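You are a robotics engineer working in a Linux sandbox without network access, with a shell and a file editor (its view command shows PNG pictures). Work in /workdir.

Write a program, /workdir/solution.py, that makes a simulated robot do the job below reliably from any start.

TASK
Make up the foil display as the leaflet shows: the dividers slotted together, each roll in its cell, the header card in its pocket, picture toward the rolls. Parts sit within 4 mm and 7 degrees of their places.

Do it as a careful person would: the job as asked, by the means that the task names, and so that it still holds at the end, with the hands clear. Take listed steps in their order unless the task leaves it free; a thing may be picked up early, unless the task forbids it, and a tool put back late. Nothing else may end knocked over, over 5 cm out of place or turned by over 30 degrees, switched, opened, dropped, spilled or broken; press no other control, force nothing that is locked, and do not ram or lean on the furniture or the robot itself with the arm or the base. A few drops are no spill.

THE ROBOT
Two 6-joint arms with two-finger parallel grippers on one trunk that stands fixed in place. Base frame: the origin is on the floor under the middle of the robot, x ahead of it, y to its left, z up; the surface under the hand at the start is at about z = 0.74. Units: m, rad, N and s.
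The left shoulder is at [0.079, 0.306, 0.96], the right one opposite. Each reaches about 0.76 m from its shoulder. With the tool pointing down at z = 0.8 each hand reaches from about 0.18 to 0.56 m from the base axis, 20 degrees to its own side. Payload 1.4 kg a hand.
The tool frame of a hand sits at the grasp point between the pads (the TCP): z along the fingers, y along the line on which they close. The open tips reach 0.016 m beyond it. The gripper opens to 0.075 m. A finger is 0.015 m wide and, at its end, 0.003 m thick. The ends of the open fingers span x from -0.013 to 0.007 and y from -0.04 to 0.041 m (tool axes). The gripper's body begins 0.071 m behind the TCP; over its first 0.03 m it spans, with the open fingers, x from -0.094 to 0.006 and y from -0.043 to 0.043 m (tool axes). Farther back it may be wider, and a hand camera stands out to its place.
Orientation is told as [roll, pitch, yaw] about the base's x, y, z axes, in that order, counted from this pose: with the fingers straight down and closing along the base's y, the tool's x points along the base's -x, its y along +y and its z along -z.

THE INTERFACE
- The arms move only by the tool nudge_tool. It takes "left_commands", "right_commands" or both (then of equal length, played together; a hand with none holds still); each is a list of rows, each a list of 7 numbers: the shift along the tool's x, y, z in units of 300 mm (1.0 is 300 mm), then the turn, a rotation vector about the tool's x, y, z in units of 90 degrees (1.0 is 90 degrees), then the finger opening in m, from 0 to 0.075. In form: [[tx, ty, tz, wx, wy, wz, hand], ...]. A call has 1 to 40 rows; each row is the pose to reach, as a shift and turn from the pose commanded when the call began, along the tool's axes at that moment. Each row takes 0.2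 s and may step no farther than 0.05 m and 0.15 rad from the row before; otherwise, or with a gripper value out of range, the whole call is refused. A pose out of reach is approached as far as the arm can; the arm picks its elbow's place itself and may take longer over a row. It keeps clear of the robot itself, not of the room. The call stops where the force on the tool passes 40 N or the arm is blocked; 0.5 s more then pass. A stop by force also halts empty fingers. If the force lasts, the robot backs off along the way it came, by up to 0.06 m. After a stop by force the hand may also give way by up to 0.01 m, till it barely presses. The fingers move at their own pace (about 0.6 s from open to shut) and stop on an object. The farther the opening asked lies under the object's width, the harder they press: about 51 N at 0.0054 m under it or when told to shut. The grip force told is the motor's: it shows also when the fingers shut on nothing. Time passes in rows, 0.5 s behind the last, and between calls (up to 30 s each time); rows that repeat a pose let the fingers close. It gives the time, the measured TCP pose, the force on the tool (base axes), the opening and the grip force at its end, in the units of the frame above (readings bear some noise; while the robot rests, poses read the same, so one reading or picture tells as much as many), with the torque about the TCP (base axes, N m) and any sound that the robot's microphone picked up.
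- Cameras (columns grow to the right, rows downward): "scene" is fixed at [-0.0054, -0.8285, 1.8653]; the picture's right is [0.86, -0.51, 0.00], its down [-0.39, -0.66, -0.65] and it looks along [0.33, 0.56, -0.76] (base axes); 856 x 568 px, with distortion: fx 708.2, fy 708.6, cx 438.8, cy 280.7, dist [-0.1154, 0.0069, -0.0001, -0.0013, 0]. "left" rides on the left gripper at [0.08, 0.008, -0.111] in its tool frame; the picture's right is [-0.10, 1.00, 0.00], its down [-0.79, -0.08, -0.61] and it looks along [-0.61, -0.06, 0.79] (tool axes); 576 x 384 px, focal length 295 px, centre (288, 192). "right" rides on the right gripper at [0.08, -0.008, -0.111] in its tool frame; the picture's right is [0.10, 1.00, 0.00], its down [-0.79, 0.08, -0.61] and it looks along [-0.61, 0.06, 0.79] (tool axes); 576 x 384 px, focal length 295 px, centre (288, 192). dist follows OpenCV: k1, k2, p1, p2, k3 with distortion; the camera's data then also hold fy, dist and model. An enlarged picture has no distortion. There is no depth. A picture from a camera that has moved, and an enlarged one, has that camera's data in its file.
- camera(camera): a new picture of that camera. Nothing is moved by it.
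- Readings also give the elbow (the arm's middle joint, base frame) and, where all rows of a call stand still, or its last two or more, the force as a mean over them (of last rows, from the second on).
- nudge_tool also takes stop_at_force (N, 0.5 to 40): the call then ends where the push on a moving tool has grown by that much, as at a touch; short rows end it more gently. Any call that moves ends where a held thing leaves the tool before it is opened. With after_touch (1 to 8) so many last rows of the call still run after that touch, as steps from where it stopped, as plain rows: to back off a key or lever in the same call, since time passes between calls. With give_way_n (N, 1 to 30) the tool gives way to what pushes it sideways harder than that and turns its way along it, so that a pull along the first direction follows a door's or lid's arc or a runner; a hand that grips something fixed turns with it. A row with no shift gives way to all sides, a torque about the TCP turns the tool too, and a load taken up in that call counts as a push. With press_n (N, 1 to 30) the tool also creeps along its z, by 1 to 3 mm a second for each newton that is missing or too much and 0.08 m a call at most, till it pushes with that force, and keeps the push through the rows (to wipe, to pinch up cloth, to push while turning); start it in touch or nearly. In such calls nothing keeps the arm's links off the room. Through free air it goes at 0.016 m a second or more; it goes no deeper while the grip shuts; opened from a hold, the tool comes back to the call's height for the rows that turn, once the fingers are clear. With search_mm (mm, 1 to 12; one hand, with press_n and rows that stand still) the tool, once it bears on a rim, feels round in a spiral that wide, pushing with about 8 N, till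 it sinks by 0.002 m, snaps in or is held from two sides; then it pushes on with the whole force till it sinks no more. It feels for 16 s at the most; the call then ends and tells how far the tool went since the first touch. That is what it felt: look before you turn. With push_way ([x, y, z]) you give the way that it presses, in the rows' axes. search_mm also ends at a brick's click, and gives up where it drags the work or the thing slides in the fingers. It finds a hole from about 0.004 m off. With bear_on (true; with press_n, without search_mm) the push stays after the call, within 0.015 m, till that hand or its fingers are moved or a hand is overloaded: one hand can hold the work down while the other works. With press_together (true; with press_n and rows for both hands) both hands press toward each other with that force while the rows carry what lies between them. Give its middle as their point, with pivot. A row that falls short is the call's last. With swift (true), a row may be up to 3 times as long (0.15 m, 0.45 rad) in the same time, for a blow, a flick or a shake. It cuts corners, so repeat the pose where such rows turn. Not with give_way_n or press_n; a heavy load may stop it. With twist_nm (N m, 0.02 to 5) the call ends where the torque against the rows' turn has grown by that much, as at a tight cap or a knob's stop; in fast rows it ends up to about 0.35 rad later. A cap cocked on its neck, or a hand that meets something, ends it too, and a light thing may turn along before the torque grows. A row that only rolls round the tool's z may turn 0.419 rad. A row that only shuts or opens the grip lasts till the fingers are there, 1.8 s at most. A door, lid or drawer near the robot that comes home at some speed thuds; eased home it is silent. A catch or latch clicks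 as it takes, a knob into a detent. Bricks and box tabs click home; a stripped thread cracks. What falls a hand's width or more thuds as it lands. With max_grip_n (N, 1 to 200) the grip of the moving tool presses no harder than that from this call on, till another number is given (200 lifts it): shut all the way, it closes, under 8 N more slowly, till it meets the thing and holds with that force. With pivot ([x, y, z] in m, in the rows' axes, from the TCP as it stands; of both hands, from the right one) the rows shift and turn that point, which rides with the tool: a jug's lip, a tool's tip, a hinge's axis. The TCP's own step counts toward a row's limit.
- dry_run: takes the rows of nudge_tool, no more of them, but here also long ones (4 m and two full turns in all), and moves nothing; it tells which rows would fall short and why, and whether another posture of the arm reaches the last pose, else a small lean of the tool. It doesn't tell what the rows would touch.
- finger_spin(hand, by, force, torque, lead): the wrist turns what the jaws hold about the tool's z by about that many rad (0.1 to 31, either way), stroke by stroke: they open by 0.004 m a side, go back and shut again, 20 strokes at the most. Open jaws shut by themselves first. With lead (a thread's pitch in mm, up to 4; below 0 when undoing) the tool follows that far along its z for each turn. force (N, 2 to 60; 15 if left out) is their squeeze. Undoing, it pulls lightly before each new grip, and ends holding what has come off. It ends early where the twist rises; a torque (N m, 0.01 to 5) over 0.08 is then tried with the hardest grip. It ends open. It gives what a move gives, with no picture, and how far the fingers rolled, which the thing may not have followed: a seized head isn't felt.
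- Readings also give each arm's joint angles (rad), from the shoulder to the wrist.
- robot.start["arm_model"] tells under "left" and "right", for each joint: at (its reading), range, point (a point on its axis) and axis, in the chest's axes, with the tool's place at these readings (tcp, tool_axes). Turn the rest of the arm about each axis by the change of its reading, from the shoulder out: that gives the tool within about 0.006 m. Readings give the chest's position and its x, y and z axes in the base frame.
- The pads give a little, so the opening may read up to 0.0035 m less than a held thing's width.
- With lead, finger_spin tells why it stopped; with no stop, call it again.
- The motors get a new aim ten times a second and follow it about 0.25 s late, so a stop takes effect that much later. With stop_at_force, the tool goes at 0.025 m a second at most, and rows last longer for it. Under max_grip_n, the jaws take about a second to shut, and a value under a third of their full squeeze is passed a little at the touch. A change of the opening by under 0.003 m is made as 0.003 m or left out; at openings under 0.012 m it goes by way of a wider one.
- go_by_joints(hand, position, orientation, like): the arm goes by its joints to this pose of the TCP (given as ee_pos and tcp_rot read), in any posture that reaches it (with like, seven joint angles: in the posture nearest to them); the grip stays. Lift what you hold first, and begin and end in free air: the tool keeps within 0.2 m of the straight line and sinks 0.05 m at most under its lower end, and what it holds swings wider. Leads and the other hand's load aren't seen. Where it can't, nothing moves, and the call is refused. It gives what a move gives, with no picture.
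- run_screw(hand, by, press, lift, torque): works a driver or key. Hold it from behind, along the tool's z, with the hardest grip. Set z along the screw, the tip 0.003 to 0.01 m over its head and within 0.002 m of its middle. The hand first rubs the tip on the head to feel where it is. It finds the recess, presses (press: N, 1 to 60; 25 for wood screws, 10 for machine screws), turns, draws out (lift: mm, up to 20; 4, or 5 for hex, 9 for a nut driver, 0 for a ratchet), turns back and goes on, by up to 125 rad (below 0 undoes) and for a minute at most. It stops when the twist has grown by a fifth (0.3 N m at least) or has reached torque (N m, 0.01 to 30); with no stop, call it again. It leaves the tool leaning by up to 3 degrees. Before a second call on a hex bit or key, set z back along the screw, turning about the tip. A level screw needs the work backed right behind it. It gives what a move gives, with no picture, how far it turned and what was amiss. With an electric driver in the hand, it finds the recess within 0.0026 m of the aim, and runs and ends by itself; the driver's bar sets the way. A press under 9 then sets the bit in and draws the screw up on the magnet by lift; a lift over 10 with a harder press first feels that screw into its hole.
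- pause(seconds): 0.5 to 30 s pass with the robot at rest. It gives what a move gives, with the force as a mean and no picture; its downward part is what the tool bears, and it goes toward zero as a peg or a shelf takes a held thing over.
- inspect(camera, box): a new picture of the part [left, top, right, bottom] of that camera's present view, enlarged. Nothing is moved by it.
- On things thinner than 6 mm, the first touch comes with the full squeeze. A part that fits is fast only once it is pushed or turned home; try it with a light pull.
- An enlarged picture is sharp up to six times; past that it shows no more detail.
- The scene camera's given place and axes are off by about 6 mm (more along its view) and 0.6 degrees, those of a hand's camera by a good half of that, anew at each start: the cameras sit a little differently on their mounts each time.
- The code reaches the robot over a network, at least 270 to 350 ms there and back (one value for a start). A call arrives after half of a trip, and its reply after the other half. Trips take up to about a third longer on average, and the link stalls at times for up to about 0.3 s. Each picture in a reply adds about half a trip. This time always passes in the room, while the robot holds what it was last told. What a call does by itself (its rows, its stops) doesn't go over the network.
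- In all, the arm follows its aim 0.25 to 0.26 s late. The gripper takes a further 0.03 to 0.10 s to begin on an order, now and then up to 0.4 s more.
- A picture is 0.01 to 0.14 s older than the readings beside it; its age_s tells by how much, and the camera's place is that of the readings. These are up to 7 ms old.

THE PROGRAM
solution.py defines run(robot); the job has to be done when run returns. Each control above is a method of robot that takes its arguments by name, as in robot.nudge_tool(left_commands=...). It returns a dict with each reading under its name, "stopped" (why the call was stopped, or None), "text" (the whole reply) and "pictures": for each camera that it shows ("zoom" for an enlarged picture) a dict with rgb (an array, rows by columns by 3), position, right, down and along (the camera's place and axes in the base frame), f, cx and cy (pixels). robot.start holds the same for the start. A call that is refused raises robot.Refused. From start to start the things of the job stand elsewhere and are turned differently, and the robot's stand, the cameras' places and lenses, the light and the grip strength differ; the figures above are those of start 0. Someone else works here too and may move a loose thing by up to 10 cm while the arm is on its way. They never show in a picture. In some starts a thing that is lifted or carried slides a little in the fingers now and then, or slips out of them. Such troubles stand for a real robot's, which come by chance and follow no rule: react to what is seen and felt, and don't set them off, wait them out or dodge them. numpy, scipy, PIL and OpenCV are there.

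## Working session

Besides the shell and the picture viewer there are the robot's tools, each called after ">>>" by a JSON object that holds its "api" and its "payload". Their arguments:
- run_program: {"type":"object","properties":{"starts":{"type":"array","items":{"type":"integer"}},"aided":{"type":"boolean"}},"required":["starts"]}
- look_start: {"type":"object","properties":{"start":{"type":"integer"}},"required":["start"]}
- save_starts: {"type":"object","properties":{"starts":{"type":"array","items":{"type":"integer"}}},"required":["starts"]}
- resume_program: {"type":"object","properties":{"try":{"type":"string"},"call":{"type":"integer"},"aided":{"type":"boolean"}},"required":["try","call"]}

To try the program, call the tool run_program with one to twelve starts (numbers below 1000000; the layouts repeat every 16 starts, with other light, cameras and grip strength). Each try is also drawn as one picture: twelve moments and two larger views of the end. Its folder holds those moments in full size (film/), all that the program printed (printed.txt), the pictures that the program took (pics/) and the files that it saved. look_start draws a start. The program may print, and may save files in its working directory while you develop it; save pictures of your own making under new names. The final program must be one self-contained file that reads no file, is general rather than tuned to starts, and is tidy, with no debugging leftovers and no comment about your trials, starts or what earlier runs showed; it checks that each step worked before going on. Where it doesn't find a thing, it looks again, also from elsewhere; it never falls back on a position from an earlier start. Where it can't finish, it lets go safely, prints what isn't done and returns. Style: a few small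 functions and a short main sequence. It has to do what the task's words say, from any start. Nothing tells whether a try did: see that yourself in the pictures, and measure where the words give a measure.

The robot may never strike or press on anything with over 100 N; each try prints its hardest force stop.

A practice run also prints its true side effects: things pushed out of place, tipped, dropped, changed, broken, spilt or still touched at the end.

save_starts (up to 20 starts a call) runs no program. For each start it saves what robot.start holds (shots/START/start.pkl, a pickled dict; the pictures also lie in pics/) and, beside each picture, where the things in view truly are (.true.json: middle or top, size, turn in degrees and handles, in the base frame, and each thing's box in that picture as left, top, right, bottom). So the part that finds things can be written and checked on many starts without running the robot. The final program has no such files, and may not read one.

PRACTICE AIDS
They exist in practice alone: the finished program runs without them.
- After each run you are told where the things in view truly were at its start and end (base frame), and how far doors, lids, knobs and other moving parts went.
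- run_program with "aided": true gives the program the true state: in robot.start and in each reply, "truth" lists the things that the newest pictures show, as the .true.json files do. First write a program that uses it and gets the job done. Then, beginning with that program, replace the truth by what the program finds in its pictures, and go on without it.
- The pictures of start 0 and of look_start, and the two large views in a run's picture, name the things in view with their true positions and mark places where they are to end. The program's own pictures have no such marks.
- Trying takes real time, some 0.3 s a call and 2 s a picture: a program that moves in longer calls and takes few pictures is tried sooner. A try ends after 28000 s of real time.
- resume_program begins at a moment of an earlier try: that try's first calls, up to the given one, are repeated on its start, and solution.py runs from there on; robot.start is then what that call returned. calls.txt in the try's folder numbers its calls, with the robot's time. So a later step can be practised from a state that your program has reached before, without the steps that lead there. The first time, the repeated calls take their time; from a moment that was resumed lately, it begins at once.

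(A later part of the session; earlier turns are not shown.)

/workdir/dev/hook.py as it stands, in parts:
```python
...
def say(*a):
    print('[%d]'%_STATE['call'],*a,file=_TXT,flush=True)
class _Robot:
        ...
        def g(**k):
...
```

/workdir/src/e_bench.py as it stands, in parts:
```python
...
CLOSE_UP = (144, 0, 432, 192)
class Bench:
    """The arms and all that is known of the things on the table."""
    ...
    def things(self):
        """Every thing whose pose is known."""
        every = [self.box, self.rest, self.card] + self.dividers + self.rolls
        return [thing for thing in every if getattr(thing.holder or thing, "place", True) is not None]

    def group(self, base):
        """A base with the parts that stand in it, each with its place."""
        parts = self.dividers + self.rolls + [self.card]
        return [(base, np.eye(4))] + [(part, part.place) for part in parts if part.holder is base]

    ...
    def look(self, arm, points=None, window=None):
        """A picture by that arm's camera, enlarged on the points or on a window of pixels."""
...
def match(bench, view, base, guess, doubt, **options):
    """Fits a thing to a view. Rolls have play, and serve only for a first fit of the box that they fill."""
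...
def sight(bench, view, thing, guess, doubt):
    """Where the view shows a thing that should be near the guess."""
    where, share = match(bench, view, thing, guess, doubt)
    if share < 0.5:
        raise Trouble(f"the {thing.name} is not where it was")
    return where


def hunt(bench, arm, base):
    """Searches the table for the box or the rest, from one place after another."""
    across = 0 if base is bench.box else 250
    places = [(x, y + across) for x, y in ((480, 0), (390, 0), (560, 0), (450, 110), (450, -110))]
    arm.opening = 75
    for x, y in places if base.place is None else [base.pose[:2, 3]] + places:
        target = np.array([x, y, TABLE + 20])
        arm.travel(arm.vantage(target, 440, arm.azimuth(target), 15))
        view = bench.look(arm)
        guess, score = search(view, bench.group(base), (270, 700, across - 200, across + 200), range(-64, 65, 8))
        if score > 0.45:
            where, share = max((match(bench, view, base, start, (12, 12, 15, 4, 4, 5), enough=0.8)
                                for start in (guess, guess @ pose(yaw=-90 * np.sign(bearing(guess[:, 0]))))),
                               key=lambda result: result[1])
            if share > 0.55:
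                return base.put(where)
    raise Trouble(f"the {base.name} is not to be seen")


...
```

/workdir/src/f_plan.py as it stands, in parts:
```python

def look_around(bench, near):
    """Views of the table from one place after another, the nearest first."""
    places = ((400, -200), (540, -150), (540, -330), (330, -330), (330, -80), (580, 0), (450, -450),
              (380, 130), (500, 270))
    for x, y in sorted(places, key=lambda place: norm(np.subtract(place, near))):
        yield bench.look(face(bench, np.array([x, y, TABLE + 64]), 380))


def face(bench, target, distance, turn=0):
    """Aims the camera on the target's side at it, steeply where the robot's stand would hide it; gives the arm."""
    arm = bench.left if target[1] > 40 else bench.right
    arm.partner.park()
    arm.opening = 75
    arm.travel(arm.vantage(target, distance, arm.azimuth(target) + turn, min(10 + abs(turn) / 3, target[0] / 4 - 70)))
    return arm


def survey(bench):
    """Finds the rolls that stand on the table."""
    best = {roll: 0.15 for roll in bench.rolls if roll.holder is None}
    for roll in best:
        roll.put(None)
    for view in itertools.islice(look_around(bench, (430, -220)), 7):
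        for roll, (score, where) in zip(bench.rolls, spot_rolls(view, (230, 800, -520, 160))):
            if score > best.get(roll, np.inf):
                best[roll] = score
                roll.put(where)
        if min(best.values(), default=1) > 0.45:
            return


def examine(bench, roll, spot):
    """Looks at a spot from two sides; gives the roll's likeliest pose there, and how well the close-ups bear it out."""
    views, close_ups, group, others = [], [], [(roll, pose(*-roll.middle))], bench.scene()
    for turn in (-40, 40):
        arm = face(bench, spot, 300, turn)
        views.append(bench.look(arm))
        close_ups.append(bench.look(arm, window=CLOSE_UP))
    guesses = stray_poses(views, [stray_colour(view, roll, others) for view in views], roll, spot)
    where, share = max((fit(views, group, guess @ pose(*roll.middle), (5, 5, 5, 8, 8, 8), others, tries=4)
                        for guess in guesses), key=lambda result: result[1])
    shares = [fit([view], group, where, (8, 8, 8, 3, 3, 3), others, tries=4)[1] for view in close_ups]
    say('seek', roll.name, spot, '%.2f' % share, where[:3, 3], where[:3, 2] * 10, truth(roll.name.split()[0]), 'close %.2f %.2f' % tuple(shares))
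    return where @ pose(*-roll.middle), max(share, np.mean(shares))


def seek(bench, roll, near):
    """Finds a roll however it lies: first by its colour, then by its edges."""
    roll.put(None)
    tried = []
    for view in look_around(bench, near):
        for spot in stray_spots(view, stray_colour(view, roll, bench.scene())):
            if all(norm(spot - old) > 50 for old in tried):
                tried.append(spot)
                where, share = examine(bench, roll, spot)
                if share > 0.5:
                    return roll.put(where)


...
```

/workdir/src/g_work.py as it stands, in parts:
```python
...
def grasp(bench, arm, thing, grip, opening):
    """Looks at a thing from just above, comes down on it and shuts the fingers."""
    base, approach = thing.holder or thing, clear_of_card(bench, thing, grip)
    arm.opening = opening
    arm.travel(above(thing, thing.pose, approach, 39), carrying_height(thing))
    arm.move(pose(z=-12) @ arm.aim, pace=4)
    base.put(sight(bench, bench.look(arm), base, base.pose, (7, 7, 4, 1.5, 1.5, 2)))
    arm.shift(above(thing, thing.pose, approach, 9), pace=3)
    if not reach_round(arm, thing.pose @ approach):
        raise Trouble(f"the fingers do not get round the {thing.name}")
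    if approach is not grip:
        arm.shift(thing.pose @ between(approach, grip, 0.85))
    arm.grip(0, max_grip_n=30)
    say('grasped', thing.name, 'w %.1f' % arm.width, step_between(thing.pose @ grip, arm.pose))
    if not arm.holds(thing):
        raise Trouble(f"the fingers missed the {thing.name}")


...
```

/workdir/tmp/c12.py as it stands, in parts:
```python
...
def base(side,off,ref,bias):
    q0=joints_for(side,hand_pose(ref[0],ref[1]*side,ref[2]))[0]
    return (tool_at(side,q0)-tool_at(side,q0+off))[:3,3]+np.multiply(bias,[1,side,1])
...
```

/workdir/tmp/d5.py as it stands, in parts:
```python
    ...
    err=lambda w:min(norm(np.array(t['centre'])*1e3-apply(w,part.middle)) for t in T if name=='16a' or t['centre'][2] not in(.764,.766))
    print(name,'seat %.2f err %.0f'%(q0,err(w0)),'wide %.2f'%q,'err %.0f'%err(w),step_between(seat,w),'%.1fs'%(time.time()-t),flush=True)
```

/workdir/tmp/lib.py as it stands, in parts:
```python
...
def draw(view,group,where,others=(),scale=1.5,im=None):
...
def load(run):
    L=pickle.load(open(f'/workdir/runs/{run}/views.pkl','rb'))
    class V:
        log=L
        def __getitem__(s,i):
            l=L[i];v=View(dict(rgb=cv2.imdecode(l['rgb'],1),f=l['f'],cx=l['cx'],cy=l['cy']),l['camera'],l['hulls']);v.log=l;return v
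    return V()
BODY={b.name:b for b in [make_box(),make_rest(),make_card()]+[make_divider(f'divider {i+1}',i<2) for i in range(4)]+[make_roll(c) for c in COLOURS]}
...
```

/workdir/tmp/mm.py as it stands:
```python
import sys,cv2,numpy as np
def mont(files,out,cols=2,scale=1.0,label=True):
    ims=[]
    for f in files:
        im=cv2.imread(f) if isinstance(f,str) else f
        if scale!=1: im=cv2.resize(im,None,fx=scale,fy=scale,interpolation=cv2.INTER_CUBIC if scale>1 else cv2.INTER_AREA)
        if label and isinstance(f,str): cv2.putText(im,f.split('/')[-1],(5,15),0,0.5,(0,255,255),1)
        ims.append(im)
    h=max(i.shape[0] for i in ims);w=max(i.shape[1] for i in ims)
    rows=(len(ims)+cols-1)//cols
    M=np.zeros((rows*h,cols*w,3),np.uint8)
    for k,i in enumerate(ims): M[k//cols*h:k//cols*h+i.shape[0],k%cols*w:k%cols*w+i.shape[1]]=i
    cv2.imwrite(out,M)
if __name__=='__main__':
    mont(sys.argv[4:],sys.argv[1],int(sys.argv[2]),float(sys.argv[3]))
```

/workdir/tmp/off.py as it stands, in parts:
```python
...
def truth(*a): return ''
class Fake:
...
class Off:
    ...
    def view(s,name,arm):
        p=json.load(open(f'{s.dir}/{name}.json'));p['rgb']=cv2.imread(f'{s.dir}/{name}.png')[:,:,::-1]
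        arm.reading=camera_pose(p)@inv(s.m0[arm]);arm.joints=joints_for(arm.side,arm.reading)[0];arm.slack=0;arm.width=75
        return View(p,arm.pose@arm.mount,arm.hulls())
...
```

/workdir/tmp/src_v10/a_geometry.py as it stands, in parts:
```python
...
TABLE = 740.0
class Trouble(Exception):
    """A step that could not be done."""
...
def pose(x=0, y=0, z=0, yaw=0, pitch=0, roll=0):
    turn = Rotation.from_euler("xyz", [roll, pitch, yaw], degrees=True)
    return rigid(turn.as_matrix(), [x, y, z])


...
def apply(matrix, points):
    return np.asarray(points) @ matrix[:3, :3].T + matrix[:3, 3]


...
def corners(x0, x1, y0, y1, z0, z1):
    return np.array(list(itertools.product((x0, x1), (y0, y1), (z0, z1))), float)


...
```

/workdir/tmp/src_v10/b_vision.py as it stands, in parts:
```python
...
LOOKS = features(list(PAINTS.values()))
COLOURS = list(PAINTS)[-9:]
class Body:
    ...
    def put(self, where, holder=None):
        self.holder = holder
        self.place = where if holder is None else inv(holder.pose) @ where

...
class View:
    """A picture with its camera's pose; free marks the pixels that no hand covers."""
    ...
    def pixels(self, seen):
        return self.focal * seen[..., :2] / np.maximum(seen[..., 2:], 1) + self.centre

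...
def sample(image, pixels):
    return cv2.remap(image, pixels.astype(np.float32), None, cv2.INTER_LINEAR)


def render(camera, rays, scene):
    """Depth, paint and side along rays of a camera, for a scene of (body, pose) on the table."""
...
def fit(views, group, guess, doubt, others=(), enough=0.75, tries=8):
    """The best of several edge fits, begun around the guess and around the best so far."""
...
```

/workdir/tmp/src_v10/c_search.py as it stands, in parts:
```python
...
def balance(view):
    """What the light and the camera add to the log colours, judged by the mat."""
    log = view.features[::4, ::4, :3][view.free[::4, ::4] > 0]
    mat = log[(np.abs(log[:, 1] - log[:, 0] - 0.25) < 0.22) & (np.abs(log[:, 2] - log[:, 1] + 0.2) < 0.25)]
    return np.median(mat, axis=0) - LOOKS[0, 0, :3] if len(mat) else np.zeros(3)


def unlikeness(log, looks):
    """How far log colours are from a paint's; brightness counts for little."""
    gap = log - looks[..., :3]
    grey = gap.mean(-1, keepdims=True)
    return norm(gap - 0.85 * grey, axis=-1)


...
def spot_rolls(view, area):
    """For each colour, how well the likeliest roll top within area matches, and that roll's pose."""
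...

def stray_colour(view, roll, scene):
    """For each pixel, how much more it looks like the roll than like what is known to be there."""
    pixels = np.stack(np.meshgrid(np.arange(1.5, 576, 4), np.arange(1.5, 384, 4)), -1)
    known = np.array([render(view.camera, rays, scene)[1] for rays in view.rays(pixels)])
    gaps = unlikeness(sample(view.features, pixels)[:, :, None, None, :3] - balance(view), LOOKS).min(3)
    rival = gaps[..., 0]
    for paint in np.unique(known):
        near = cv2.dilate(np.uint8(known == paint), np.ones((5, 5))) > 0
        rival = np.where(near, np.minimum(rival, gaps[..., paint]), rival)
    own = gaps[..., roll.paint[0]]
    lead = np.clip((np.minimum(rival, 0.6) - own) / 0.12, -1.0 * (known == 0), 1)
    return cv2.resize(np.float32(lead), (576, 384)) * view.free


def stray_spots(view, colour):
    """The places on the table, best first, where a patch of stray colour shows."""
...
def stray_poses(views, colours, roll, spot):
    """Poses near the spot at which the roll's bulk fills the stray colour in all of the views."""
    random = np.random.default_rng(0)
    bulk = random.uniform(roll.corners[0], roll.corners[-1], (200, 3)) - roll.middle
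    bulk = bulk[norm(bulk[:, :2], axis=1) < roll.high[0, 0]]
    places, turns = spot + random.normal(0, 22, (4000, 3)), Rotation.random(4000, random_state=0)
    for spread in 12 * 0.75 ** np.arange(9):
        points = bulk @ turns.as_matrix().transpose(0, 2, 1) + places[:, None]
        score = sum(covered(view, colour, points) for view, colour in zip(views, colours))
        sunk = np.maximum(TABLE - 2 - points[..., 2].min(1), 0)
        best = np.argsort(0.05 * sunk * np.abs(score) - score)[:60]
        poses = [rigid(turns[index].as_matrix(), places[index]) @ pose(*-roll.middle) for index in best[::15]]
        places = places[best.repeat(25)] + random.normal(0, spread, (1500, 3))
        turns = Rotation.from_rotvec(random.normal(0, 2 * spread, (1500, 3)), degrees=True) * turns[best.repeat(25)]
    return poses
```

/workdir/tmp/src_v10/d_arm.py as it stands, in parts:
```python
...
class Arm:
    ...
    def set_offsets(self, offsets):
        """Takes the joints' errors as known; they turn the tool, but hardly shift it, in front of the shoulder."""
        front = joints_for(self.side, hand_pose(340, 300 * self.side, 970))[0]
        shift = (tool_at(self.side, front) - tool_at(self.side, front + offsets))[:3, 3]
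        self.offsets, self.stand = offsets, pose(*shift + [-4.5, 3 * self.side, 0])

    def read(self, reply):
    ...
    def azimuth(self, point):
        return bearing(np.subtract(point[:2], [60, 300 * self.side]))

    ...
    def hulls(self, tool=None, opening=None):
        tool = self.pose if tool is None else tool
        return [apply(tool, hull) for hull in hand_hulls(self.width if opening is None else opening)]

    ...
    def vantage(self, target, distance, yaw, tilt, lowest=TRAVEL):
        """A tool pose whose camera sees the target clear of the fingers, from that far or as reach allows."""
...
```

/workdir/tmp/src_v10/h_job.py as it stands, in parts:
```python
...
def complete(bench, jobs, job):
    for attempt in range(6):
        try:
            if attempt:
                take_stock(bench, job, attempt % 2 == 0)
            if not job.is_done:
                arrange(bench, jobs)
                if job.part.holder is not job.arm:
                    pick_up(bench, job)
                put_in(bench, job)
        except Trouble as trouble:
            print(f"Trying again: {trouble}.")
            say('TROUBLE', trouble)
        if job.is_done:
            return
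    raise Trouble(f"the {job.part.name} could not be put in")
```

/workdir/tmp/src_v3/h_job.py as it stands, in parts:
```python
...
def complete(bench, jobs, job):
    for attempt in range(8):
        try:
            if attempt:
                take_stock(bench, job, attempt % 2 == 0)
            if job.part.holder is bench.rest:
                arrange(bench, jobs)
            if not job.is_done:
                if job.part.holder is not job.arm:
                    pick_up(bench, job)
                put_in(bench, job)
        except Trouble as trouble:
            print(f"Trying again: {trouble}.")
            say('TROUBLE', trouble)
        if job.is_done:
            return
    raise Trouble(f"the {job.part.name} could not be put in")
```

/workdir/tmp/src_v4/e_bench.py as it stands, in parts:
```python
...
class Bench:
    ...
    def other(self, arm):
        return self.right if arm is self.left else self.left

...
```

View /workdir/tmp/m.png

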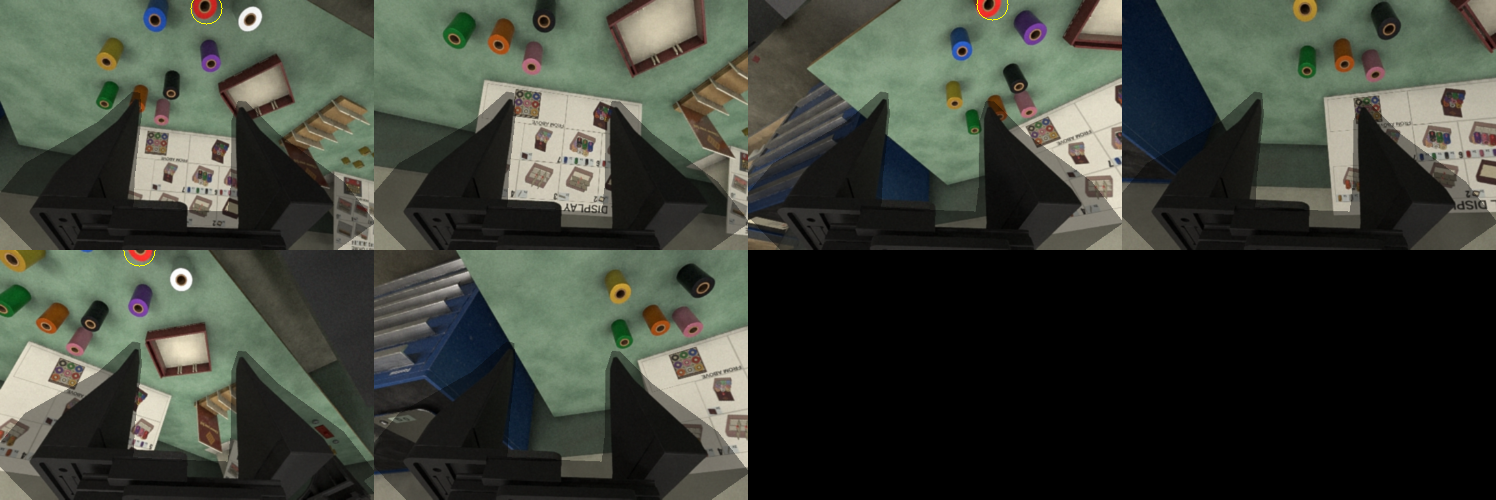

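```bash
cd /workdir; cat > tmp/colev2.py <<'E'
exec(open('/workdir/tmp/lib.py').read())
def mk(l,c=None): return View(dict(rgb=cv2.imdecode(l['rgb'],1),f=l['f'],cx=l['cx'],cy=l['cy']),l['camera'] if c is None else c,l['hulls'])
roll=BODY['gold roll']
def logs(view,where,others=()):
    pts=np.random.default_rng(0).uniform([-14,-14,3],[14,14,61],(300,3));pts=pts[norm(pts[:,:2],axis=1)<14]
    seen=apply(inv(view.camera)@where,pts);px=view.pixels(seen)[None]
    d,p,s=render(view.camera,seen,[(roll,where)])
    ok=(sample(view.free,px)[0]>.99)&(p==roll.paint[0])&(render(view.camera,seen,list(others))[0]>d)
    return sample(view.features,px)[0,ok,:3]-balance(view)
D=[]
for run,i,l,T,ft in pickle.load(open('/workdir/tmp/closeset.pkl','rb')):
    if ft['q']<.5: continue
    w=ft['where'];mid=apply(w,roll.middle);t=min(T,key=lambda t:norm(np.array(t['centre'])*1e3-mid))
    D.append(('close',run,i,t['name'].split()[0],t['tilt'],logs(mk(l),w,[(BODY[n],q) for n,q in ft['others']])))
import re
for lg in sorted(glob.glob('/workdir/runs/0[3-9]*/log.txt')):
    run=lg.split('/')[-2]
    if run<'037': continue
    V=None
    for l in open(lg):
        m=re.match(r'\[\d+\] fit \w+ roll (\[\d+, \d+\])',l)
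        if m: last=eval(m.group(1))
        m=re.match(r'\[\d+\] seek (\w+ roll) \[([^\]]*)\] (\S+) \[([^\]]*)\]',l)
        if m and float(m.group(3))>.44:
            V=V or load(run);F=[f for f in V.log[last[0]]['fits'] if len(f['views'])==2];f=max(F,key=lambda f:f['q']);w=f['where']@pose(*-roll.middle)
            t=min([t for t in V.log[last[0]]['truth'] if 'roll' in t['name']],key=lambda t:norm(np.array(t['centre'])*1e3-f['where'][:3,3]),default=None)
            if t and norm(np.array(t['centre'])*1e3-f['where'][:3,3])<42:
                for j,c in f['views']: D.append(('seek',run,j,t['name'].split()[0],t['tilt'],logs(mk(V.log[j],c),w,[(BODY[n],q) for n,q in f['others']])))
pickle.dump(D,open('/workdir/tmp/collogs.pkl','wb'))
E
time python3 tmp/colev2.py; cat > tmp/colev3.py <<'E'
exec(open('/workdir/tmp/lib.py').read())
D=pickle.load(open('/workdir/tmp/collogs.pkl','rb'))
for kind in('close','seek'):
  for i,c in enumerate(COLOURS):
    A=[d for d in D if d[0]==kind and d[3]==c and len(d[5])>10]
    if not A: continue
    G=np.array([unlikeness(np.median(d[5],0),LOOKS[-9:]).min(1) for d in A]);own=G[:,i];oth=np.delete(G,i,1).min(1)
    Vt=np.array([np.bincount(unlikeness(d[5][:,None,None],LOOKS[-9:]).min(2).argmin(1),minlength=9)/len(d[5]) for d in A]);ov=np.delete(Vt,i,1).max(1)
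    print(kind,c,len(A),'median: own max %.2f margin min %.2f'%(own.max(),(oth-own).min()),'| vote own min %.2f other max %.2f'%(Vt[:,i].min(),ov.max()),[(d[1],d[2],d[4],COLOURS[g.argmin()],round(float(g[i]-g.min()),2)) for d,g in zip(A,G) if g.argmin()!=i][:5])
print([ (d[0],d[1],d[2],len(d[5])) for d in D if len(d[5])<=10])
E
python3 tmp/colev3.py
```

```text
close gold 69 median: own max 0.11 margin min 0.20 | vote own min 0.98 other max 0.02 []
close silver 61 median: own max 0.26 margin min -0.01 | vote own min 0.46 other max 0.54 [('067_start114', 143, 0, 'black', 0.01)]
close orange 73 median: own max 0.41 margin min -0.01 | vote own min 0.30 other max 0.67 [('044_start30', 144, 0, 'gold', 0.01)]
close red 72 median: own max 0.23 margin min 0.29 | vote own min 0.55 other max 0.37 []
close pink 66 median: own max 0.09 margin min 0.11 | vote own min 0.98 other max 0.02 []
close purple 65 median: own max 0.17 margin min 0.39 | vote own min 0.98 other max 0.02 []
close blue 64 median: own max 0.28 margin min 0.41 | vote own min 0.82 other max 0.13 []
close green 65 median: own max 0.32 margin min 0.17 | vote own min 0.97 other max 0.03 []
close black 59 median: own max 0.12 margin min 0.25 | vote own min 0.99 other max 0.01 []
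seek gold 4 median: own max 0.10 margin min 0.17 | vote own min 0.80 other max 0.20 []
seek orange 14 median: own max 0.16 margin min 0.32 | vote own min 0.75 other max 0.25 []
seek red 22 median: own max 0.29 margin min 0.21 | vote own min 0.80 other max 0.18 []
seek pink 4 median: own max 0.11 margin min 0.13 | vote own min 0.65 other max 0.35 []
seek purple 6 median: own max 0.16 margin min 0.44 | vote own min 0.99 other max 0.01 []
seek blue 6 median: own max 0.13 margin min 0.89 | vote own min 0.97 other max 0.02 []
seek green 26 median: own max 0.27 margin min 0.72 | vote own min 0.97 other max 0.03 []
seek black 6 median: own max 0.19 margin min 0.10 | vote own min 0.94 other max 0.06 []
[('close', '067_start114', 325, 3)]
real	0m9.552s
user	0m8.661s
sys	0m0.812s
```

```bash
cd /workdir; cat > tmp/closeev.py <<'E'
exec(open('/workdir/tmp/lib.py').read())
def mk(l,c=None): return View(dict(rgb=cv2.imdecode(l['rgb'],1),f=l['f'],cx=l['cx'],cy=l['cy']),l['camera'] if c is None else c,l['hulls'])
C=pickle.load(open('/workdir/tmp/closeset.pkl','rb'));ims=[];Q=[]
for run,i,l,T,ft in C:
    roll=BODY[ft['group'][0][0]];t=[t for t in T if t['name'].split()[0]==roll.name.split()[0]]
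    if not t: continue
    t=t[0];g=apply(ft['guess'],roll.middle);d=np.array(t['centre'])*1e3-g;lying=abs(ft['guess'][2,2])<.9
    if norm(d)<32: Q.append((lying,ft['q'],norm((ft['where']-ft['guess'])[:3,3])))
    if ft['q']<.62 and norm(d)<32 and run>='040':
        v=mk(l);o=[(BODY[n],q) for n,q in ft['others']]
        w,q=fit([v],[(roll,np.eye(4))],ft['guess'],(20,20,8,3,3,2),o,tries=24)
        print(run,i,roll.name,'tilt',t['tilt'],lying,'q %.2f'%ft['q'],d,'wide %.2f'%q,apply(w,roll.middle)-g)
        im=draw(v,[(roll,np.eye(4))],ft['where'],o,.66);cv2.putText(im,'%s %d %.2f'%(run,i,ft['q']),(4,16),0,.5,(0,255,255),1);ims.append(im)
Q=np.array(Q)
for k in(0,1): print(k,(Q[:,0]==k).sum(),np.percentile(Q[Q[:,0]==k,1],[0,2,10,25,50]),np.percentile(Q[Q[:,0]==k,2],[50,90,98,100]))
mont(ims[:16],'/workdir/tmp/m.png',4)
E
time python3 tmp/closeev.py
```

```text
044_start30 144 orange roll tilt 0 False q 0.62 [3. 7. 0.] wide 0.71 [-8.35  2.65  5.56]
045_start49 227 blue roll tilt 90 True q 0.60 [4.09 3.27 0.37] wide 0.94 [-4.32  2.81  0.96]
047_start62 165 silver roll tilt 0 False q 0.59 [1. 9. 0.] wide 0.71 [-9.92  9.37  2.51]
051_start78 169 orange roll tilt 0 False q 0.52 [5. 7. 0.] wide 0.72 [-6.42  3.73  4.98]
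067_start103 168 red roll tilt 0 False q 0.58 [2. 6. 0.] wide 0.70 [-4.75  5.67 -0.76]
067_start110 88 gold roll tilt 0 False q 0.34 [4. 7. 0.] wide 0.80 [-9.54 11.46 -2.43]
067_start110 332 red roll tilt 0 False q 0.51 [3. 8. 0.] wide 0.96 [-12.34  12.37   5.59]
067_start110 423 purple roll tilt 0 False q 0.28 [3. 8. 0.] wide 0.81 [-7.05 14.35 -1.82]
067_start110 569 green roll tilt 90 True q 0.44 [10.86  6.57 -5.34] wide 0.77 [-5.96  9.68 -7.54]
067_start110 585 green roll tilt 90 True q 0.41 [10.72  6.87 -4.81] wide 0.94 [-6.1   9.96 -6.83]
067_start110 601 green roll tilt 90 True q 0.43 [11.56  6.4  -6.05] wide 0.80 [-4.53  9.13 -7.13]
067_start114 192 orange roll tilt 0 False q 0.00 [0. 6. 4.] wide 1.00 [ 2.91 11.3   2.55]
067_start114 314 red roll tilt 0 False q 0.00 [-3.  0.  4.] wide 0.86 [-2.89  4.08  4.69]
067_start114 325 red roll tilt 0 False q 0.57 [-3.  2.  4.] wide 0.91 [-3.76  3.9   6.05]
0 566 [0.   0.64 0.75 0.86 0.9 ] [ 4.15  7.97 12.22 14.76]
1 31 [0.41 0.42 0.6  0.77 0.9 ] [4.15 7.94 9.69 9.81]
real	0m6.194s
user	0m6.264s
sys	0m0.091s
```

View /workdir/tmp/m.png

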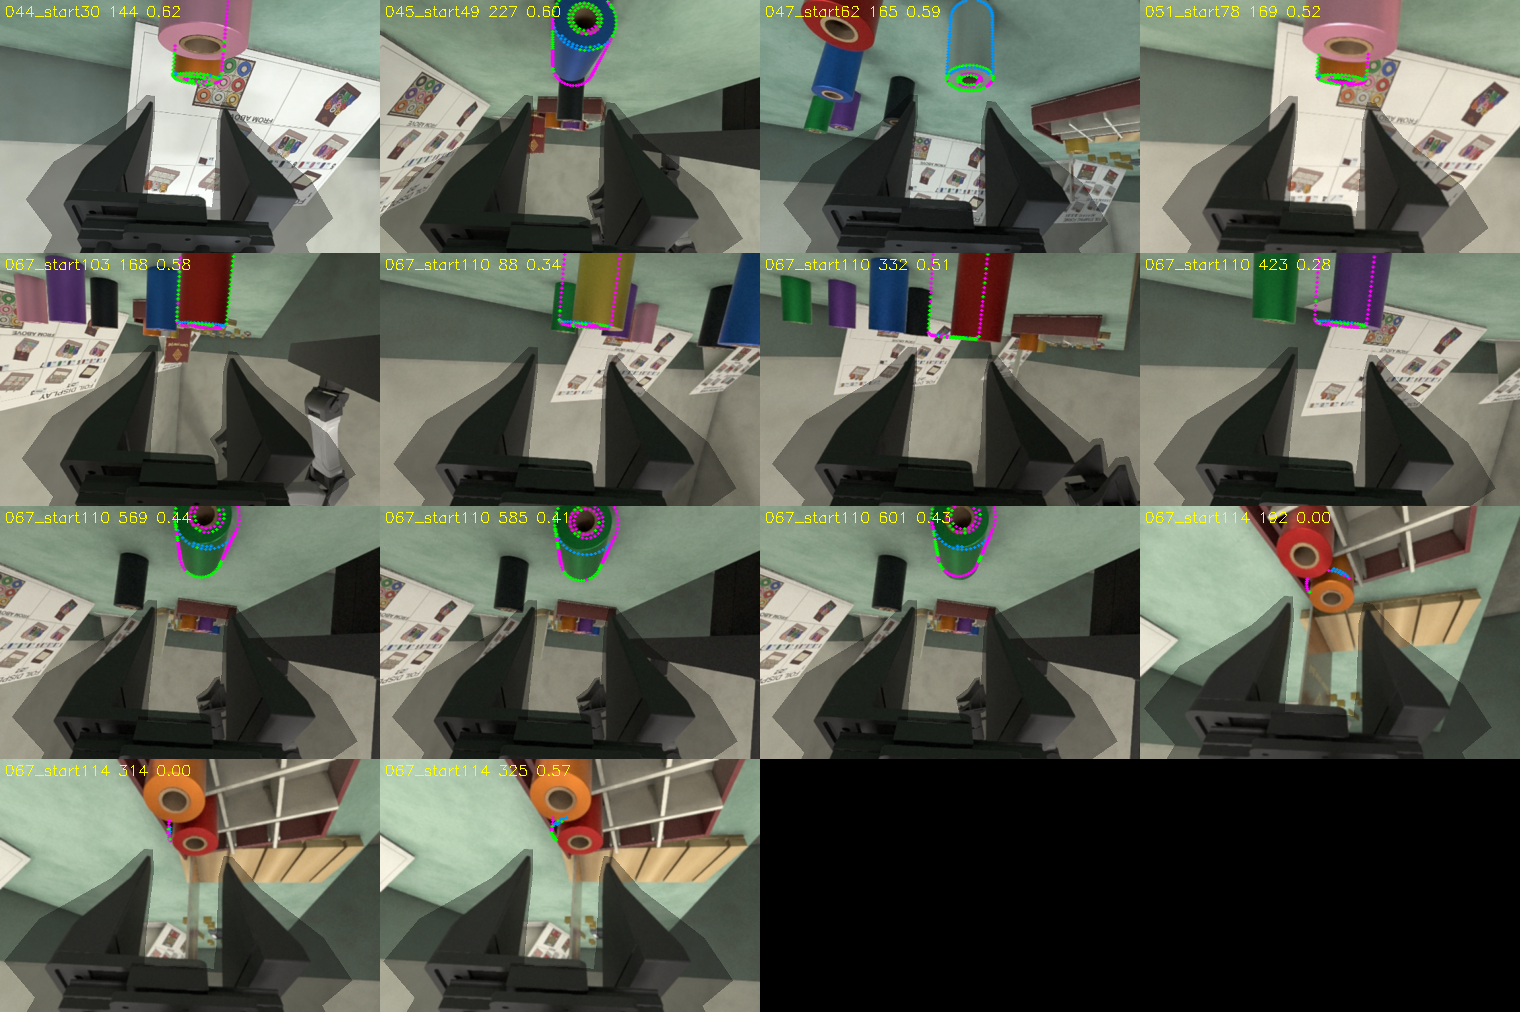

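```bash
cd /workdir; cat > tmp/cover.py <<'E'
exec(open('/workdir/tmp/off.py').read())
import warnings;warnings.simplefilter('ignore')
b=Bench(Fake(114));arm=b.right;arm.set_offsets(np.array([0,0,1,-3,0,0.]))
def cam(x,y,d=380):
    t=np.array([x,y,TABLE+64]);tool=arm.vantage(t,d,arm.azimuth(t),min(10,t[0]/4-70));return tool
xs=np.arange(250,741,30);ys=np.arange(120,-481,-40);G=np.stack(np.meshgrid(xs,ys,[TABLE+64.]),-1)[:,:,0]
def res(tool,zoom):
    v=View(dict(rgb=np.zeros((384,576,3)),f=295*zoom,cx=288,cy=192*zoom),tool@arm.mount,arm.hulls(tool,75))
    ok=np.ones(G.shape[:2],bool)
    for d in([20,0,0],[-20,0,0],[0,20,0],[0,-20,0]): ok&=sample(v.free,v.pixels(apply(inv(v.camera),G+d)))>.99
    ray=G-v.camera[:3,3];dist=norm(ray,axis=2);return ok*v.focal/dist*(-ray[...,2]/dist)
def show(places,zooms):
    R=np.array([res(cam(*p),z) for p in places for z in zooms]);print('   ',*['%3d'%x for x in xs])
    for y,r,n in zip(ys,R.max(0),(R>.55).sum(0)): print('%4d'%y,*['%2d%s'%(10*a,'*' if k<2 else ' ') for a,k in zip(r,n)])
old=((400,-200),(540,-150),(540,-330),(330,-330),(330,-80),(580,0),(450,-450))
show(old,[1])
for p in old+((290,-200),(270,-200),(280,-100),(660,-200)): t=cam(*p);print(p,(t@arm.mount)[:3,3],t[:3,2])
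show(old+((280,-190),(660,-200)),[1,2])
E
python3 tmp/cover.py
```

```text
    250 280 310 340 370 400 430 460 490 520 550 580 610 640 670 700 730
 120  4*  4*  3*  3*  3*  5*  5*  5*  5*  5*  4*  4*  4*  3*  3*  3*  3*
  80  5*  5*  4*  4*  4*  4*  6*  6*  6*  5*  5*  4*  4*  4*  3*  3*  3*
  40  5*  5*  5*  5*  5*  5*  5*  7*  6*  6*  5*  5*  4*  4*  4*  3*  3*
   0  6   6   5*  5*  5*  6*  5*  5*  7*  6*  6*  5*  5*  4*  4*  3*  2*
 -40  7   6   6   6   5   5*  6*  6*  5*  7*  6*  6*  5*  5*  4*  3*  3*
 -80  7*  7   7   6   6   5   7*  6*  6*  5*  7*  6*  5*  5*  4*  4*  3*
-120  0*  7*  7   7   6   6   5   7   6   6*  5*  6*  5*  5*  4*  4*  3*
-160  0*  0*  7   7   6   6   6   7   7   6   6*  5*  5*  5*  4*  4*  3*
-200  0*  0*  0*  7   7   6   6   7   7   6   6   5*  5*  5*  4*  4*  3*
-240  0*  0*  7*  7   7   6   6   7   7   6   6   5   5*  4*  4*  4*  3*
-280  0*  7*  7*  6*  7   6   6   7   7   6   6   5*  5*  4*  4*  3*  3*
-320  7*  7*  6*  6*  7   6   7   6   7   6   6   5*  5*  4*  4*  3*  3*
-360  7*  6*  6*  6*  5*  7   7   6*  7   6   6*  5*  5*  4*  4*  3*  3*
-400  6*  6*  5*  5*  5*  7   7   6*  7   6   6*  5*  5*  3*  4*  3*  3*
-440  5*  5*  5*  5*  4*  7*  7*  6*  6   6   5*  5*  4*  3*  3*  3*  3*
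-480  5*  4*  4*  0*  7*  7*  6*  6*  6   5*  5*  4*  4*  4*  3*  3*  3*
(400, -200) [ 222.02 -252.35 1134.  ] [ 0.17  0.05 -0.98]
(540, -150) [ 320.81 -218.5  1104.97] [ 0.29  0.09 -0.95]
(540, -330) [ 332.32 -317.02 1120.25] [ 0.24 -0.02 -0.97]
(330, -330) [ 162.38 -206.69 1120.25] [ 0.19 -0.14 -0.97]
(330, -80) [ 186.18 -197.19 1134.  ] [ 0.13  0.11 -0.98]
(580, 0) [ 363.39 -124.97 1088.21] [ 0.32  0.19 -0.93]
(450, -450) [ 276.84 -383.4  1134.  ] [ 0.16 -0.06 -0.98]
(290, -200) [  80.51 -176.13 1118.42] [ 0.25 -0.03 -0.97]Traceback (most recent call last):
  File "/workdir/tmp/cover.py", line 17, in <module>
    for p in old+((290,-200),(270,-200),(280,-100),(660,-200)): t=cam(*p);print(p,(t@arm.mount)[:3,3],t[:3,2])
                                                                  ~~~^^^^
  File "/workdir/tmp/cover.py", line 5, in cam
    t=np.array([x,y,TABLE+64]);tool=arm.vantage(t,d,arm.azimuth(t),min(10,t[0]/4-70));return tool
                                    ~~~~~~~~~~~^^^^^^^^^^^^^^^^^^^^^^^^^^^^^^^^^^^^^^
  File "/workdir/src/d_arm.py", line 244, in vantage
    raise Trouble(f"the {self.name} camera cannot get to see the place")
Trouble: the right camera cannot get to see the place
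```

```bash
cd /workdir; cat >> tmp/cover.py <<'E'
E
python3 - <<'E'
s=open('/workdir/tmp/cover.py').read();s=s[:s.index('show(old,[1])')]
s+='''
for p in ((310,-200),(300,-200),(320,-190),(660,-200),(680,-100),(680,-330)):
    for o in ([0,0,0,0,0,0],[1,1,3,-8,0,0],[-1,-1,-3,8,2,2]):
        arm.set_offsets(np.array(o,float))
        try: t=cam(*p);print(p,(t@arm.mount)[:3,3],t[:3,2])
        except Trouble: print(p,'no')
arm.set_offsets(np.array([0,0,1,-3,0,0.]))
show(old+((310,-200),),[1,2])
'''
open('/workdir/tmp/cover.py','w').write(s)
E
python3 tmp/cover.py
```

```text
(310, -200) [ 117.89 -172.32 1129.03] [ 0.2  -0.03 -0.98]
(310, -200) [ 117.89 -172.32 1129.03] [ 0.2  -0.03 -0.98]
(310, -200) [ 140.8  -175.62 1141.78] [ 0.13 -0.02 -0.99]
(300, -200) [ 121.75 -176.91 1137.19] [ 0.16 -0.02 -0.99]
(300, -200) [  99.14 -173.98 1123.84] [ 0.22 -0.03 -0.97]
(300, -200) [ 155.95 -260.02 1148.91] [ 0.08  0.03 -1.  ]
(320, -190) [ 135.89 -167.17 1134.  ] [ 0.17 -0.02 -0.98]
(320, -190) [ 113.49 -164.4  1120.25] [ 0.24 -0.03 -0.97]
(320, -190) [ 170.76 -253.14 1146.14] [ 0.1   0.04 -0.99]
(660, -200) [ 394.37 -244.27 1070.08] [ 0.43  0.07 -0.9 ]
(660, -200) [ 394.37 -244.27 1070.08] [ 0.43  0.07 -0.9 ]
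(660, -200) [ 413.32 -241.11 1088.21] [ 0.37  0.06 -0.93]
(680, -100) [ 406.67 -188.17 1050.64] [ 0.48  0.15 -0.87]
(680, -100) [ 406.67 -188.17 1050.64] [ 0.48  0.15 -0.87]
(680, -100) [ 423.71 -182.67 1070.08] [ 0.42  0.13 -0.9 ]
(680, -330) [ 411.02 -316.98 1070.08] [ 0.44 -0.02 -0.9 ]
(680, -330) [ 411.02 -316.98 1070.08] [ 0.44 -0.02 -0.9 ]
(680, -330) [ 411.02 -316.98 1070.08] [ 0.44 -0.02 -0.9 ]
    250 280 310 340 370 400 430 460 490 520 550 580 610 640 670 700 730
 120  4*  8*  4*  3*  3*  5*  5*  5* 10* 10*  9*  8*  8   7*  7*  6*  6*
  80 10* 10*  4*  4*  8*  8*  6* 12  12  11  10   9   9*  8*  7*  7*  6*
  40 11  11  10* 10*  9   9*  8  14  13  12  11  10*  9*  9*  8*  7*  6*
   0 12  12  11  11  10* 10   9   8  14  13  12  11  10*  9   8   7*  2*
 -40 14  13  13  12  11  10  13  12  11  14  13  12  11  10   9   8   3*
 -80 15  14  14  13  12  11  14  13  12  11  14  12  11  10   9   8   7*
-120 15  15  14  14  13  12  11  14  13  12  11  13  11  10   7   7*  6*
-160 15  14  15  14  13  13  12  15  14  13  12  11   9   9   8*  7*  6*
-200 15  14  13  15  14  13  12  14  14  13  12  11  10   9*  4*  4*  3*
-240 15  14  15  15  14  13  12  15  14  13  12  11  10   9   8*  7*  3*
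-280 14  15  14  13  14  13  12  15  14  13  12  11  10   9   8   7*  3*
-320 15  14  13  12  14  13  14  16  14  13  12  11  10*  9*  8*  7*  3*
-360 14  13  12  12  11  15  14  13  14  13  12  11  10*  9*  8*  7*  3*
-400 12  12  11  11  10* 15  14  13  14  13  12  11  10   9*  8*  7*  3*
-440 11  11  10* 10*  9* 15  14  13  13  12  11  10   8*  3*  3*  3*  3*
-480  5*  9*  9*  3* 15  14  13  12  11  10  10*  9   9*  8*  3*  3*  3*
```

```bash
cd /workdir; python3 - <<'E'
def sub(f,a,b):
    s=open(f).read();assert s.count(a)==1,(f,a,s.count(a));open(f,'w').write(s.replace(a,b))
f='src/f_plan.py'
s=open(f).read()
i=s.index('def look_around');j=s.index('def face(')
s=s[:i]+'''def look_around(bench, near):
    """Aims a camera at one part of the table after another, the nearest first; yields its arm."""
    places = ((400, -200), (540, -150), (540, -330), (330, -330), (330, -80), (310, -200), (660, -200), (580, 0),
              (450, -450), (380, 130), (500, 270))
    for x, y in sorted(places, key=lambda place: norm(np.subtract(place, near))):
        with contextlib.suppress(Trouble):
            yield face(bench, np.array([x, y, TABLE + 64]), 380)


'''+s[j:]
i=s.index('def survey');j=s.index('def examine(')
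s=s[:i]+'''def assign(bench, rolls, finds):
    """Gives each roll its best find at which no other roll stands; tells the score of the least sure."""
    scores = dict.fromkeys(rolls, 0)
    for roll in rolls:
        roll.put(None)
    for score, roll, where in sorted(finds, key=lambda found: -found[0]):
        gaps = [norm((other.pose - where)[:2, 3]) for other in bench.things() if other.is_round]
        if score > 0.15 and roll.place is None and min(gaps, default=np.inf) > 26:
            scores[roll] = score
            roll.put(where)
    return min(scores.values(), default=1)


def survey(bench):
    """Finds the rolls that stand on the table."""
    loose, finds = [roll for roll in bench.rolls if roll.holder is None], []
    for arm in itertools.islice(look_around(bench, (430, -220)), 9):
        for window, worth in ((None, 1), (CLOSE_UP, 0.75)):
            spots = spot_rolls(bench.look(arm, window=window), (230, 800, -520, 160))
            finds += [(worth * score, roll, where) for roll, (score, where) in zip(bench.rolls, spots) if roll in loose]
        if assign(bench, loose, finds) > 0.45:
            break
    say('survey', len(finds) // max(len(loose), 1), *['%s:%s' % (r.name[:3], '-' if r.place is None else '%.0f' % min([norm(t[1][:2] - r.pose[:2, 3]) for t in truth(r.name.split()[0])], default=-1)) for r in loose])


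'''+s[j:]
open(f,'w').write(s)
sub(f,'''    shares = [fit([view], group, where, (8, 8, 8, 3, 3, 3), others, tries=4)[1] for view in close_ups]
    say('seek', roll.name, spot, '%.2f' % share, where[:3, 3], where[:3, 2] * 10, truth(roll.name.split()[0]), 'close %.2f %.2f' % tuple(shares))
    return where @ pose(*-roll.middle), max(share, np.mean(shares))
''','''    shares = [fit([view], group, where, (8, 8, 8, 3, 3, 3), others, tries=4)[1] for view in close_ups]
    where = where @ pose(*-roll.middle)
    say('seek', roll.name, spot, '%.2f' % share, apply(where, roll.middle), where[:3, 2] * 10, truth(roll.name.split()[0]), 'close %.2f %.2f' % tuple(shares), has_colour(views, roll, where, others))
    if max(share, np.mean(shares)) > 0.5 and has_colour(views, roll, where, others):
        roll.put(where)
''')
sub(f,'''    """Looks at a spot from two sides; gives the roll's likeliest pose there, and how well the close-ups bear it out."""''','''    """Looks at a spot from two sides, and places the roll there if its edges and its colour bear that out."""''')
sub(f,'''    for view in look_around(bench, near):
        for spot in stray_spots(view, stray_colour(view, roll, bench.scene())):
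            if all(norm(spot - old) > 50 for old in tried):
                tried.append(spot)
                where, share = examine(bench, roll, spot)
                if share > 0.5:
                    return roll.put(where)
''','''    for view in map(bench.look, look_around(bench, near)):
        for spot in stray_spots(view, stray_colour(view, roll, bench.scene())):
            if all(norm(spot - old) > 50 for old in tried):
                tried.append(spot)
                with contextlib.suppress(Trouble):
                    examine(bench, roll, spot)
            if roll.place is not None:
                return
''')
c='src/c_search.py'
sub(c,'''def stray_colour(view''','''def bulk_of(roll):
    """Points that fill a roll."""
    points = np.random.default_rng(0).uniform(roll.corners[0], roll.corners[-1], (200, 3))
    return points[norm(points[:, :2], axis=1) < roll.high[0, 0]]


def has_colour(views, roll, where, others):
    """Whether the roll would show at that pose, and what shows there is not clearly more like another roll."""
    logs = []
    for view in views:
        seen = apply(inv(view.camera) @ where, bulk_of(roll))
        pixels, paints = view.pixels(seen)[None], render(view.camera, seen, [(roll, where)] + others)[1]
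        shows = (sample(view.free, pixels)[0] > 0.99) & (paints == roll.paint[0])
        logs.extend(sample(view.features, pixels)[0, shows, :3] - balance(view))
    if len(logs) < 8:
        return False
    gaps = unlikeness(np.median(logs, axis=0), LOOKS).min(1)
    return gaps[roll.paint[0]] < gaps[-9:].min() + 0.12


def stray_colour(view''')
sub(c,'''    random = np.random.default_rng(0)
    bulk = random.uniform(roll.corners[0], roll.corners[-1], (200, 3)) - roll.middle
    bulk = bulk[norm(bulk[:, :2], axis=1) < roll.high[0, 0]]
''','''    random, bulk = np.random.default_rng(0), bulk_of(roll) - roll.middle
''')
sub(c,'''        points = bulk @ turns''','''        places = np.clip(places, spot - [45, 45, 20], spot + [45, 45, 65])
        points = bulk @ turns''')
e='src/e_bench.py'
sub(e,'''def hunt(bench, arm, base):''','''def sight_roll(bench, view, roll):
    """Where the view shows a roll that should be near its place."""
    group, others = [(roll, np.eye(4))], bench.scene(roll)
    where, share = fit([view], group, roll.pose, (7, 7, 4, 1.5, 1.5, 2), others)
    if share < 0.65:
        wider, better = fit([view], group, roll.pose, (20, 20, 8, 3, 3, 2), others, tries=24)
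        if better > max(share + 0.1, 0.65):
            where, share = wider, better
    if share < 0.5 or not has_colour([view], roll, where, others):
        raise Trouble(f"the {roll.name} is not where it was")
    return where


def hunt(bench, arm, base):''')
sub('src/g_work.py','''    base.put(sight(bench, bench.look(arm), base, base.pose, (7, 7, 4, 1.5, 1.5, 2)))
''','''    view = bench.look(arm)
    base.put(sight_roll(bench, view, base) if base.is_round else sight(bench, view, base, base.pose, (7, 7, 4, 1.5, 1.5, 2)))
''')
sub('src/h_job.py','for attempt in range(6):','for attempt in range(8):')
E
cat > tmp/t3.py <<'E'
exec(open('/workdir/tmp/lib.py').read())
def mk(l,c=None): return View(dict(rgb=cv2.imdecode(l['rgb'],1),f=l['f'],cx=l['cx'],cy=l['cy']),l['camera'] if c is None else c,l['hulls'])
class B:
    def scene(s,r): return s.o
b=B();n=0
for run,i,l,T,ft in pickle.load(open('/workdir/tmp/closeset.pkl','rb')):
    roll=BODY[ft['group'][0][0]];roll.put(ft['guess']);b.o=[(BODY[n],q) for n,q in ft['others']];v=mk(l)
    t=[t for t in T if t['name'].split()[0]==roll.name.split()[0]];d=norm(np.array(t[0]['centre'])*1e3-apply(roll.pose,roll.middle)) if t else 999
    if ft['q']>.65:
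        ok=has_colour([v],roll,ft['where'],b.o)
        if ok!=(d<32): print('good fit',run,i,roll.name,'d %.0f'%d,ok)
        continue
    try: w=sight_roll(b,v,roll);r='found %.0f'%norm((w-roll.pose)[:3,3])
    except Trouble: r='no'
    if (r=='no')==(d<32): print(run,i,roll.name,'q %.2f d %.0f'%(ft['q'],d),r)
    else: n+=1
print(n,'right')
E
time python3 tmp/t3.py
```

```text
good fit 038_start30 96 gold roll d 33 True
038_start30 159 orange roll q 0.23 d 38 found 11
038_start30 184 orange roll q 0.22 d 38 found 11
051_start78 169 orange roll q 0.52 d 9 no
067_start110 553 green roll q 0.17 d 41 found 25
067_start110 603 black roll q 0.14 d 58 found 51
067_start114 192 orange roll q 0.00 d 7 no
067_start114 314 red roll q 0.00 d 5 no
067_start114 386 pink roll q 0.02 d 62 found 61
42 right
real	1m17.442s
user	1m16.080s
sys	0m0.221s
```

```bash
cd /workdir; cat > tmp/t4.py <<'E'
exec(open('/workdir/tmp/lib.py').read())
def mk(l,c=None): return View(dict(rgb=cv2.imdecode(l['rgb'],1),f=l['f'],cx=l['cx'],cy=l['cy']),l['camera'] if c is None else c,l['hulls'])
def gp(view,roll,where,others):
    seen = apply(inv(view.camera) @ where, bulk_of(roll))
    pixels, paints = view.pixels(seen)[None], render(view.camera, seen, [(roll, where)] + others)[1]
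    shows = (sample(view.free, pixels)[0] > 0.99) & (paints == roll.paint[0])
    logs=sample(view.features, pixels)[0, shows, :3] - balance(view)
    return len(logs),unlikeness(np.median(logs, axis=0), LOOKS).min(1)[-9:] if len(logs) else np.ones(9),np.median(logs, axis=0),balance(view)
W=[]
for run,i,l,T,ft in pickle.load(open('/workdir/tmp/closeset.pkl','rb')):
    roll=BODY[ft['group'][0][0]];o=[(BODY[n],q) for n,q in ft['others']];v=mk(l);w=ft['where']
    if ft['q']<.5: continue
    if ft['q']<.65:
        w2,q=fit([v],[(roll,np.eye(4))],ft['guess'],(20,20,8,3,3,2),o,tries=24)
        if q>max(ft['q']+.1,.65): w=w2
    n,g,m,bal=gp(v,roll,w,o);k=roll.paint[0]-6
    if n<50 or g[k]>g.min(): print(run,i,roll.name,'q %.2f'%ft['q'],n,'own %.2f best %.2f'%(g[k],g.min()),COLOURS[g.argmin()],m,bal)
E
time python3 tmp/t4.py
```

```text
043_start30 124 orange roll q 0.75 42 own 0.18 best 0.18 orange [4.93 4.4  3.71] [-0.02 -0.07  0.01]
044_start30 144 orange roll q 0.62 76 own 0.46 best 0.40 pink [4.85 4.35 3.99] [0.09 0.04 0.12]
045_start62 143 orange roll q 0.74 39 own 0.06 best 0.06 orange [4.47 3.95 2.69] [0.13 0.03 0.15]
047_start62 186 orange roll q 0.65 39 own 0.41 best 0.35 gold [4.54 4.15 3.68] [0.23 0.14 0.26]
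051_start62 116 orange roll q 0.77 41 own 0.15 best 0.15 orange [4.47 3.95 2.91] [0.22 0.12 0.24]
051_start78 169 orange roll q 0.52 39 own 0.57 best 0.28 pink [4.81 4.39 4.12] [0.21 0.1  0.12]
067_start110 302 orange roll q 0.77 36 own 0.03 best 0.03 orange [4.73 4.23 3.35] [-0.03 -0.14 -0.1 ]
067_start114 121 gold roll q 0.89 86 own 0.38 best 0.09 orange [4.46 4.07 2.88] [0.31 0.21 0.26]
067_start114 143 silver roll q 0.81 142 own 0.24 best 0.23 black [3.98 4.24 4.06] [0.49 0.38 0.44]
067_start114 175 silver roll q 0.57 107 own 1.05 best 0.13 red [3.99 2.93 2.66] [0.38 0.26 0.32]
067_start114 203 orange roll q 0.90 36 own 0.14 best 0.14 orange [4.71 4.15 3.12] [0.48 0.36 0.42]
067_start114 219 orange roll q 0.91 140 own 0.44 best 0.12 gold [4.16 4.21 3.22] [0.34 0.24 0.34]
067_start114 220 orange roll q 0.86 142 own 0.44 best 0.09 gold [4.19 4.25 3.21] [0.42 0.3  0.36]
067_start114 325 red roll q 0.57 26 own 0.10 best 0.10 red [4.57 3.29 3.13] [0.53 0.41 0.47]
067_start114 363 red roll q 0.90 30 own 0.12 best 0.12 red [4.56 3.25 3.09] [0.5  0.39 0.44]
067_start114 379 red roll q 0.67 28 own 0.18 best 0.18 red [4.27 3.06 2.72] [0.58 0.47 0.52]
real	0m15.985s
user	0m15.403s
sys	0m0.390s
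```

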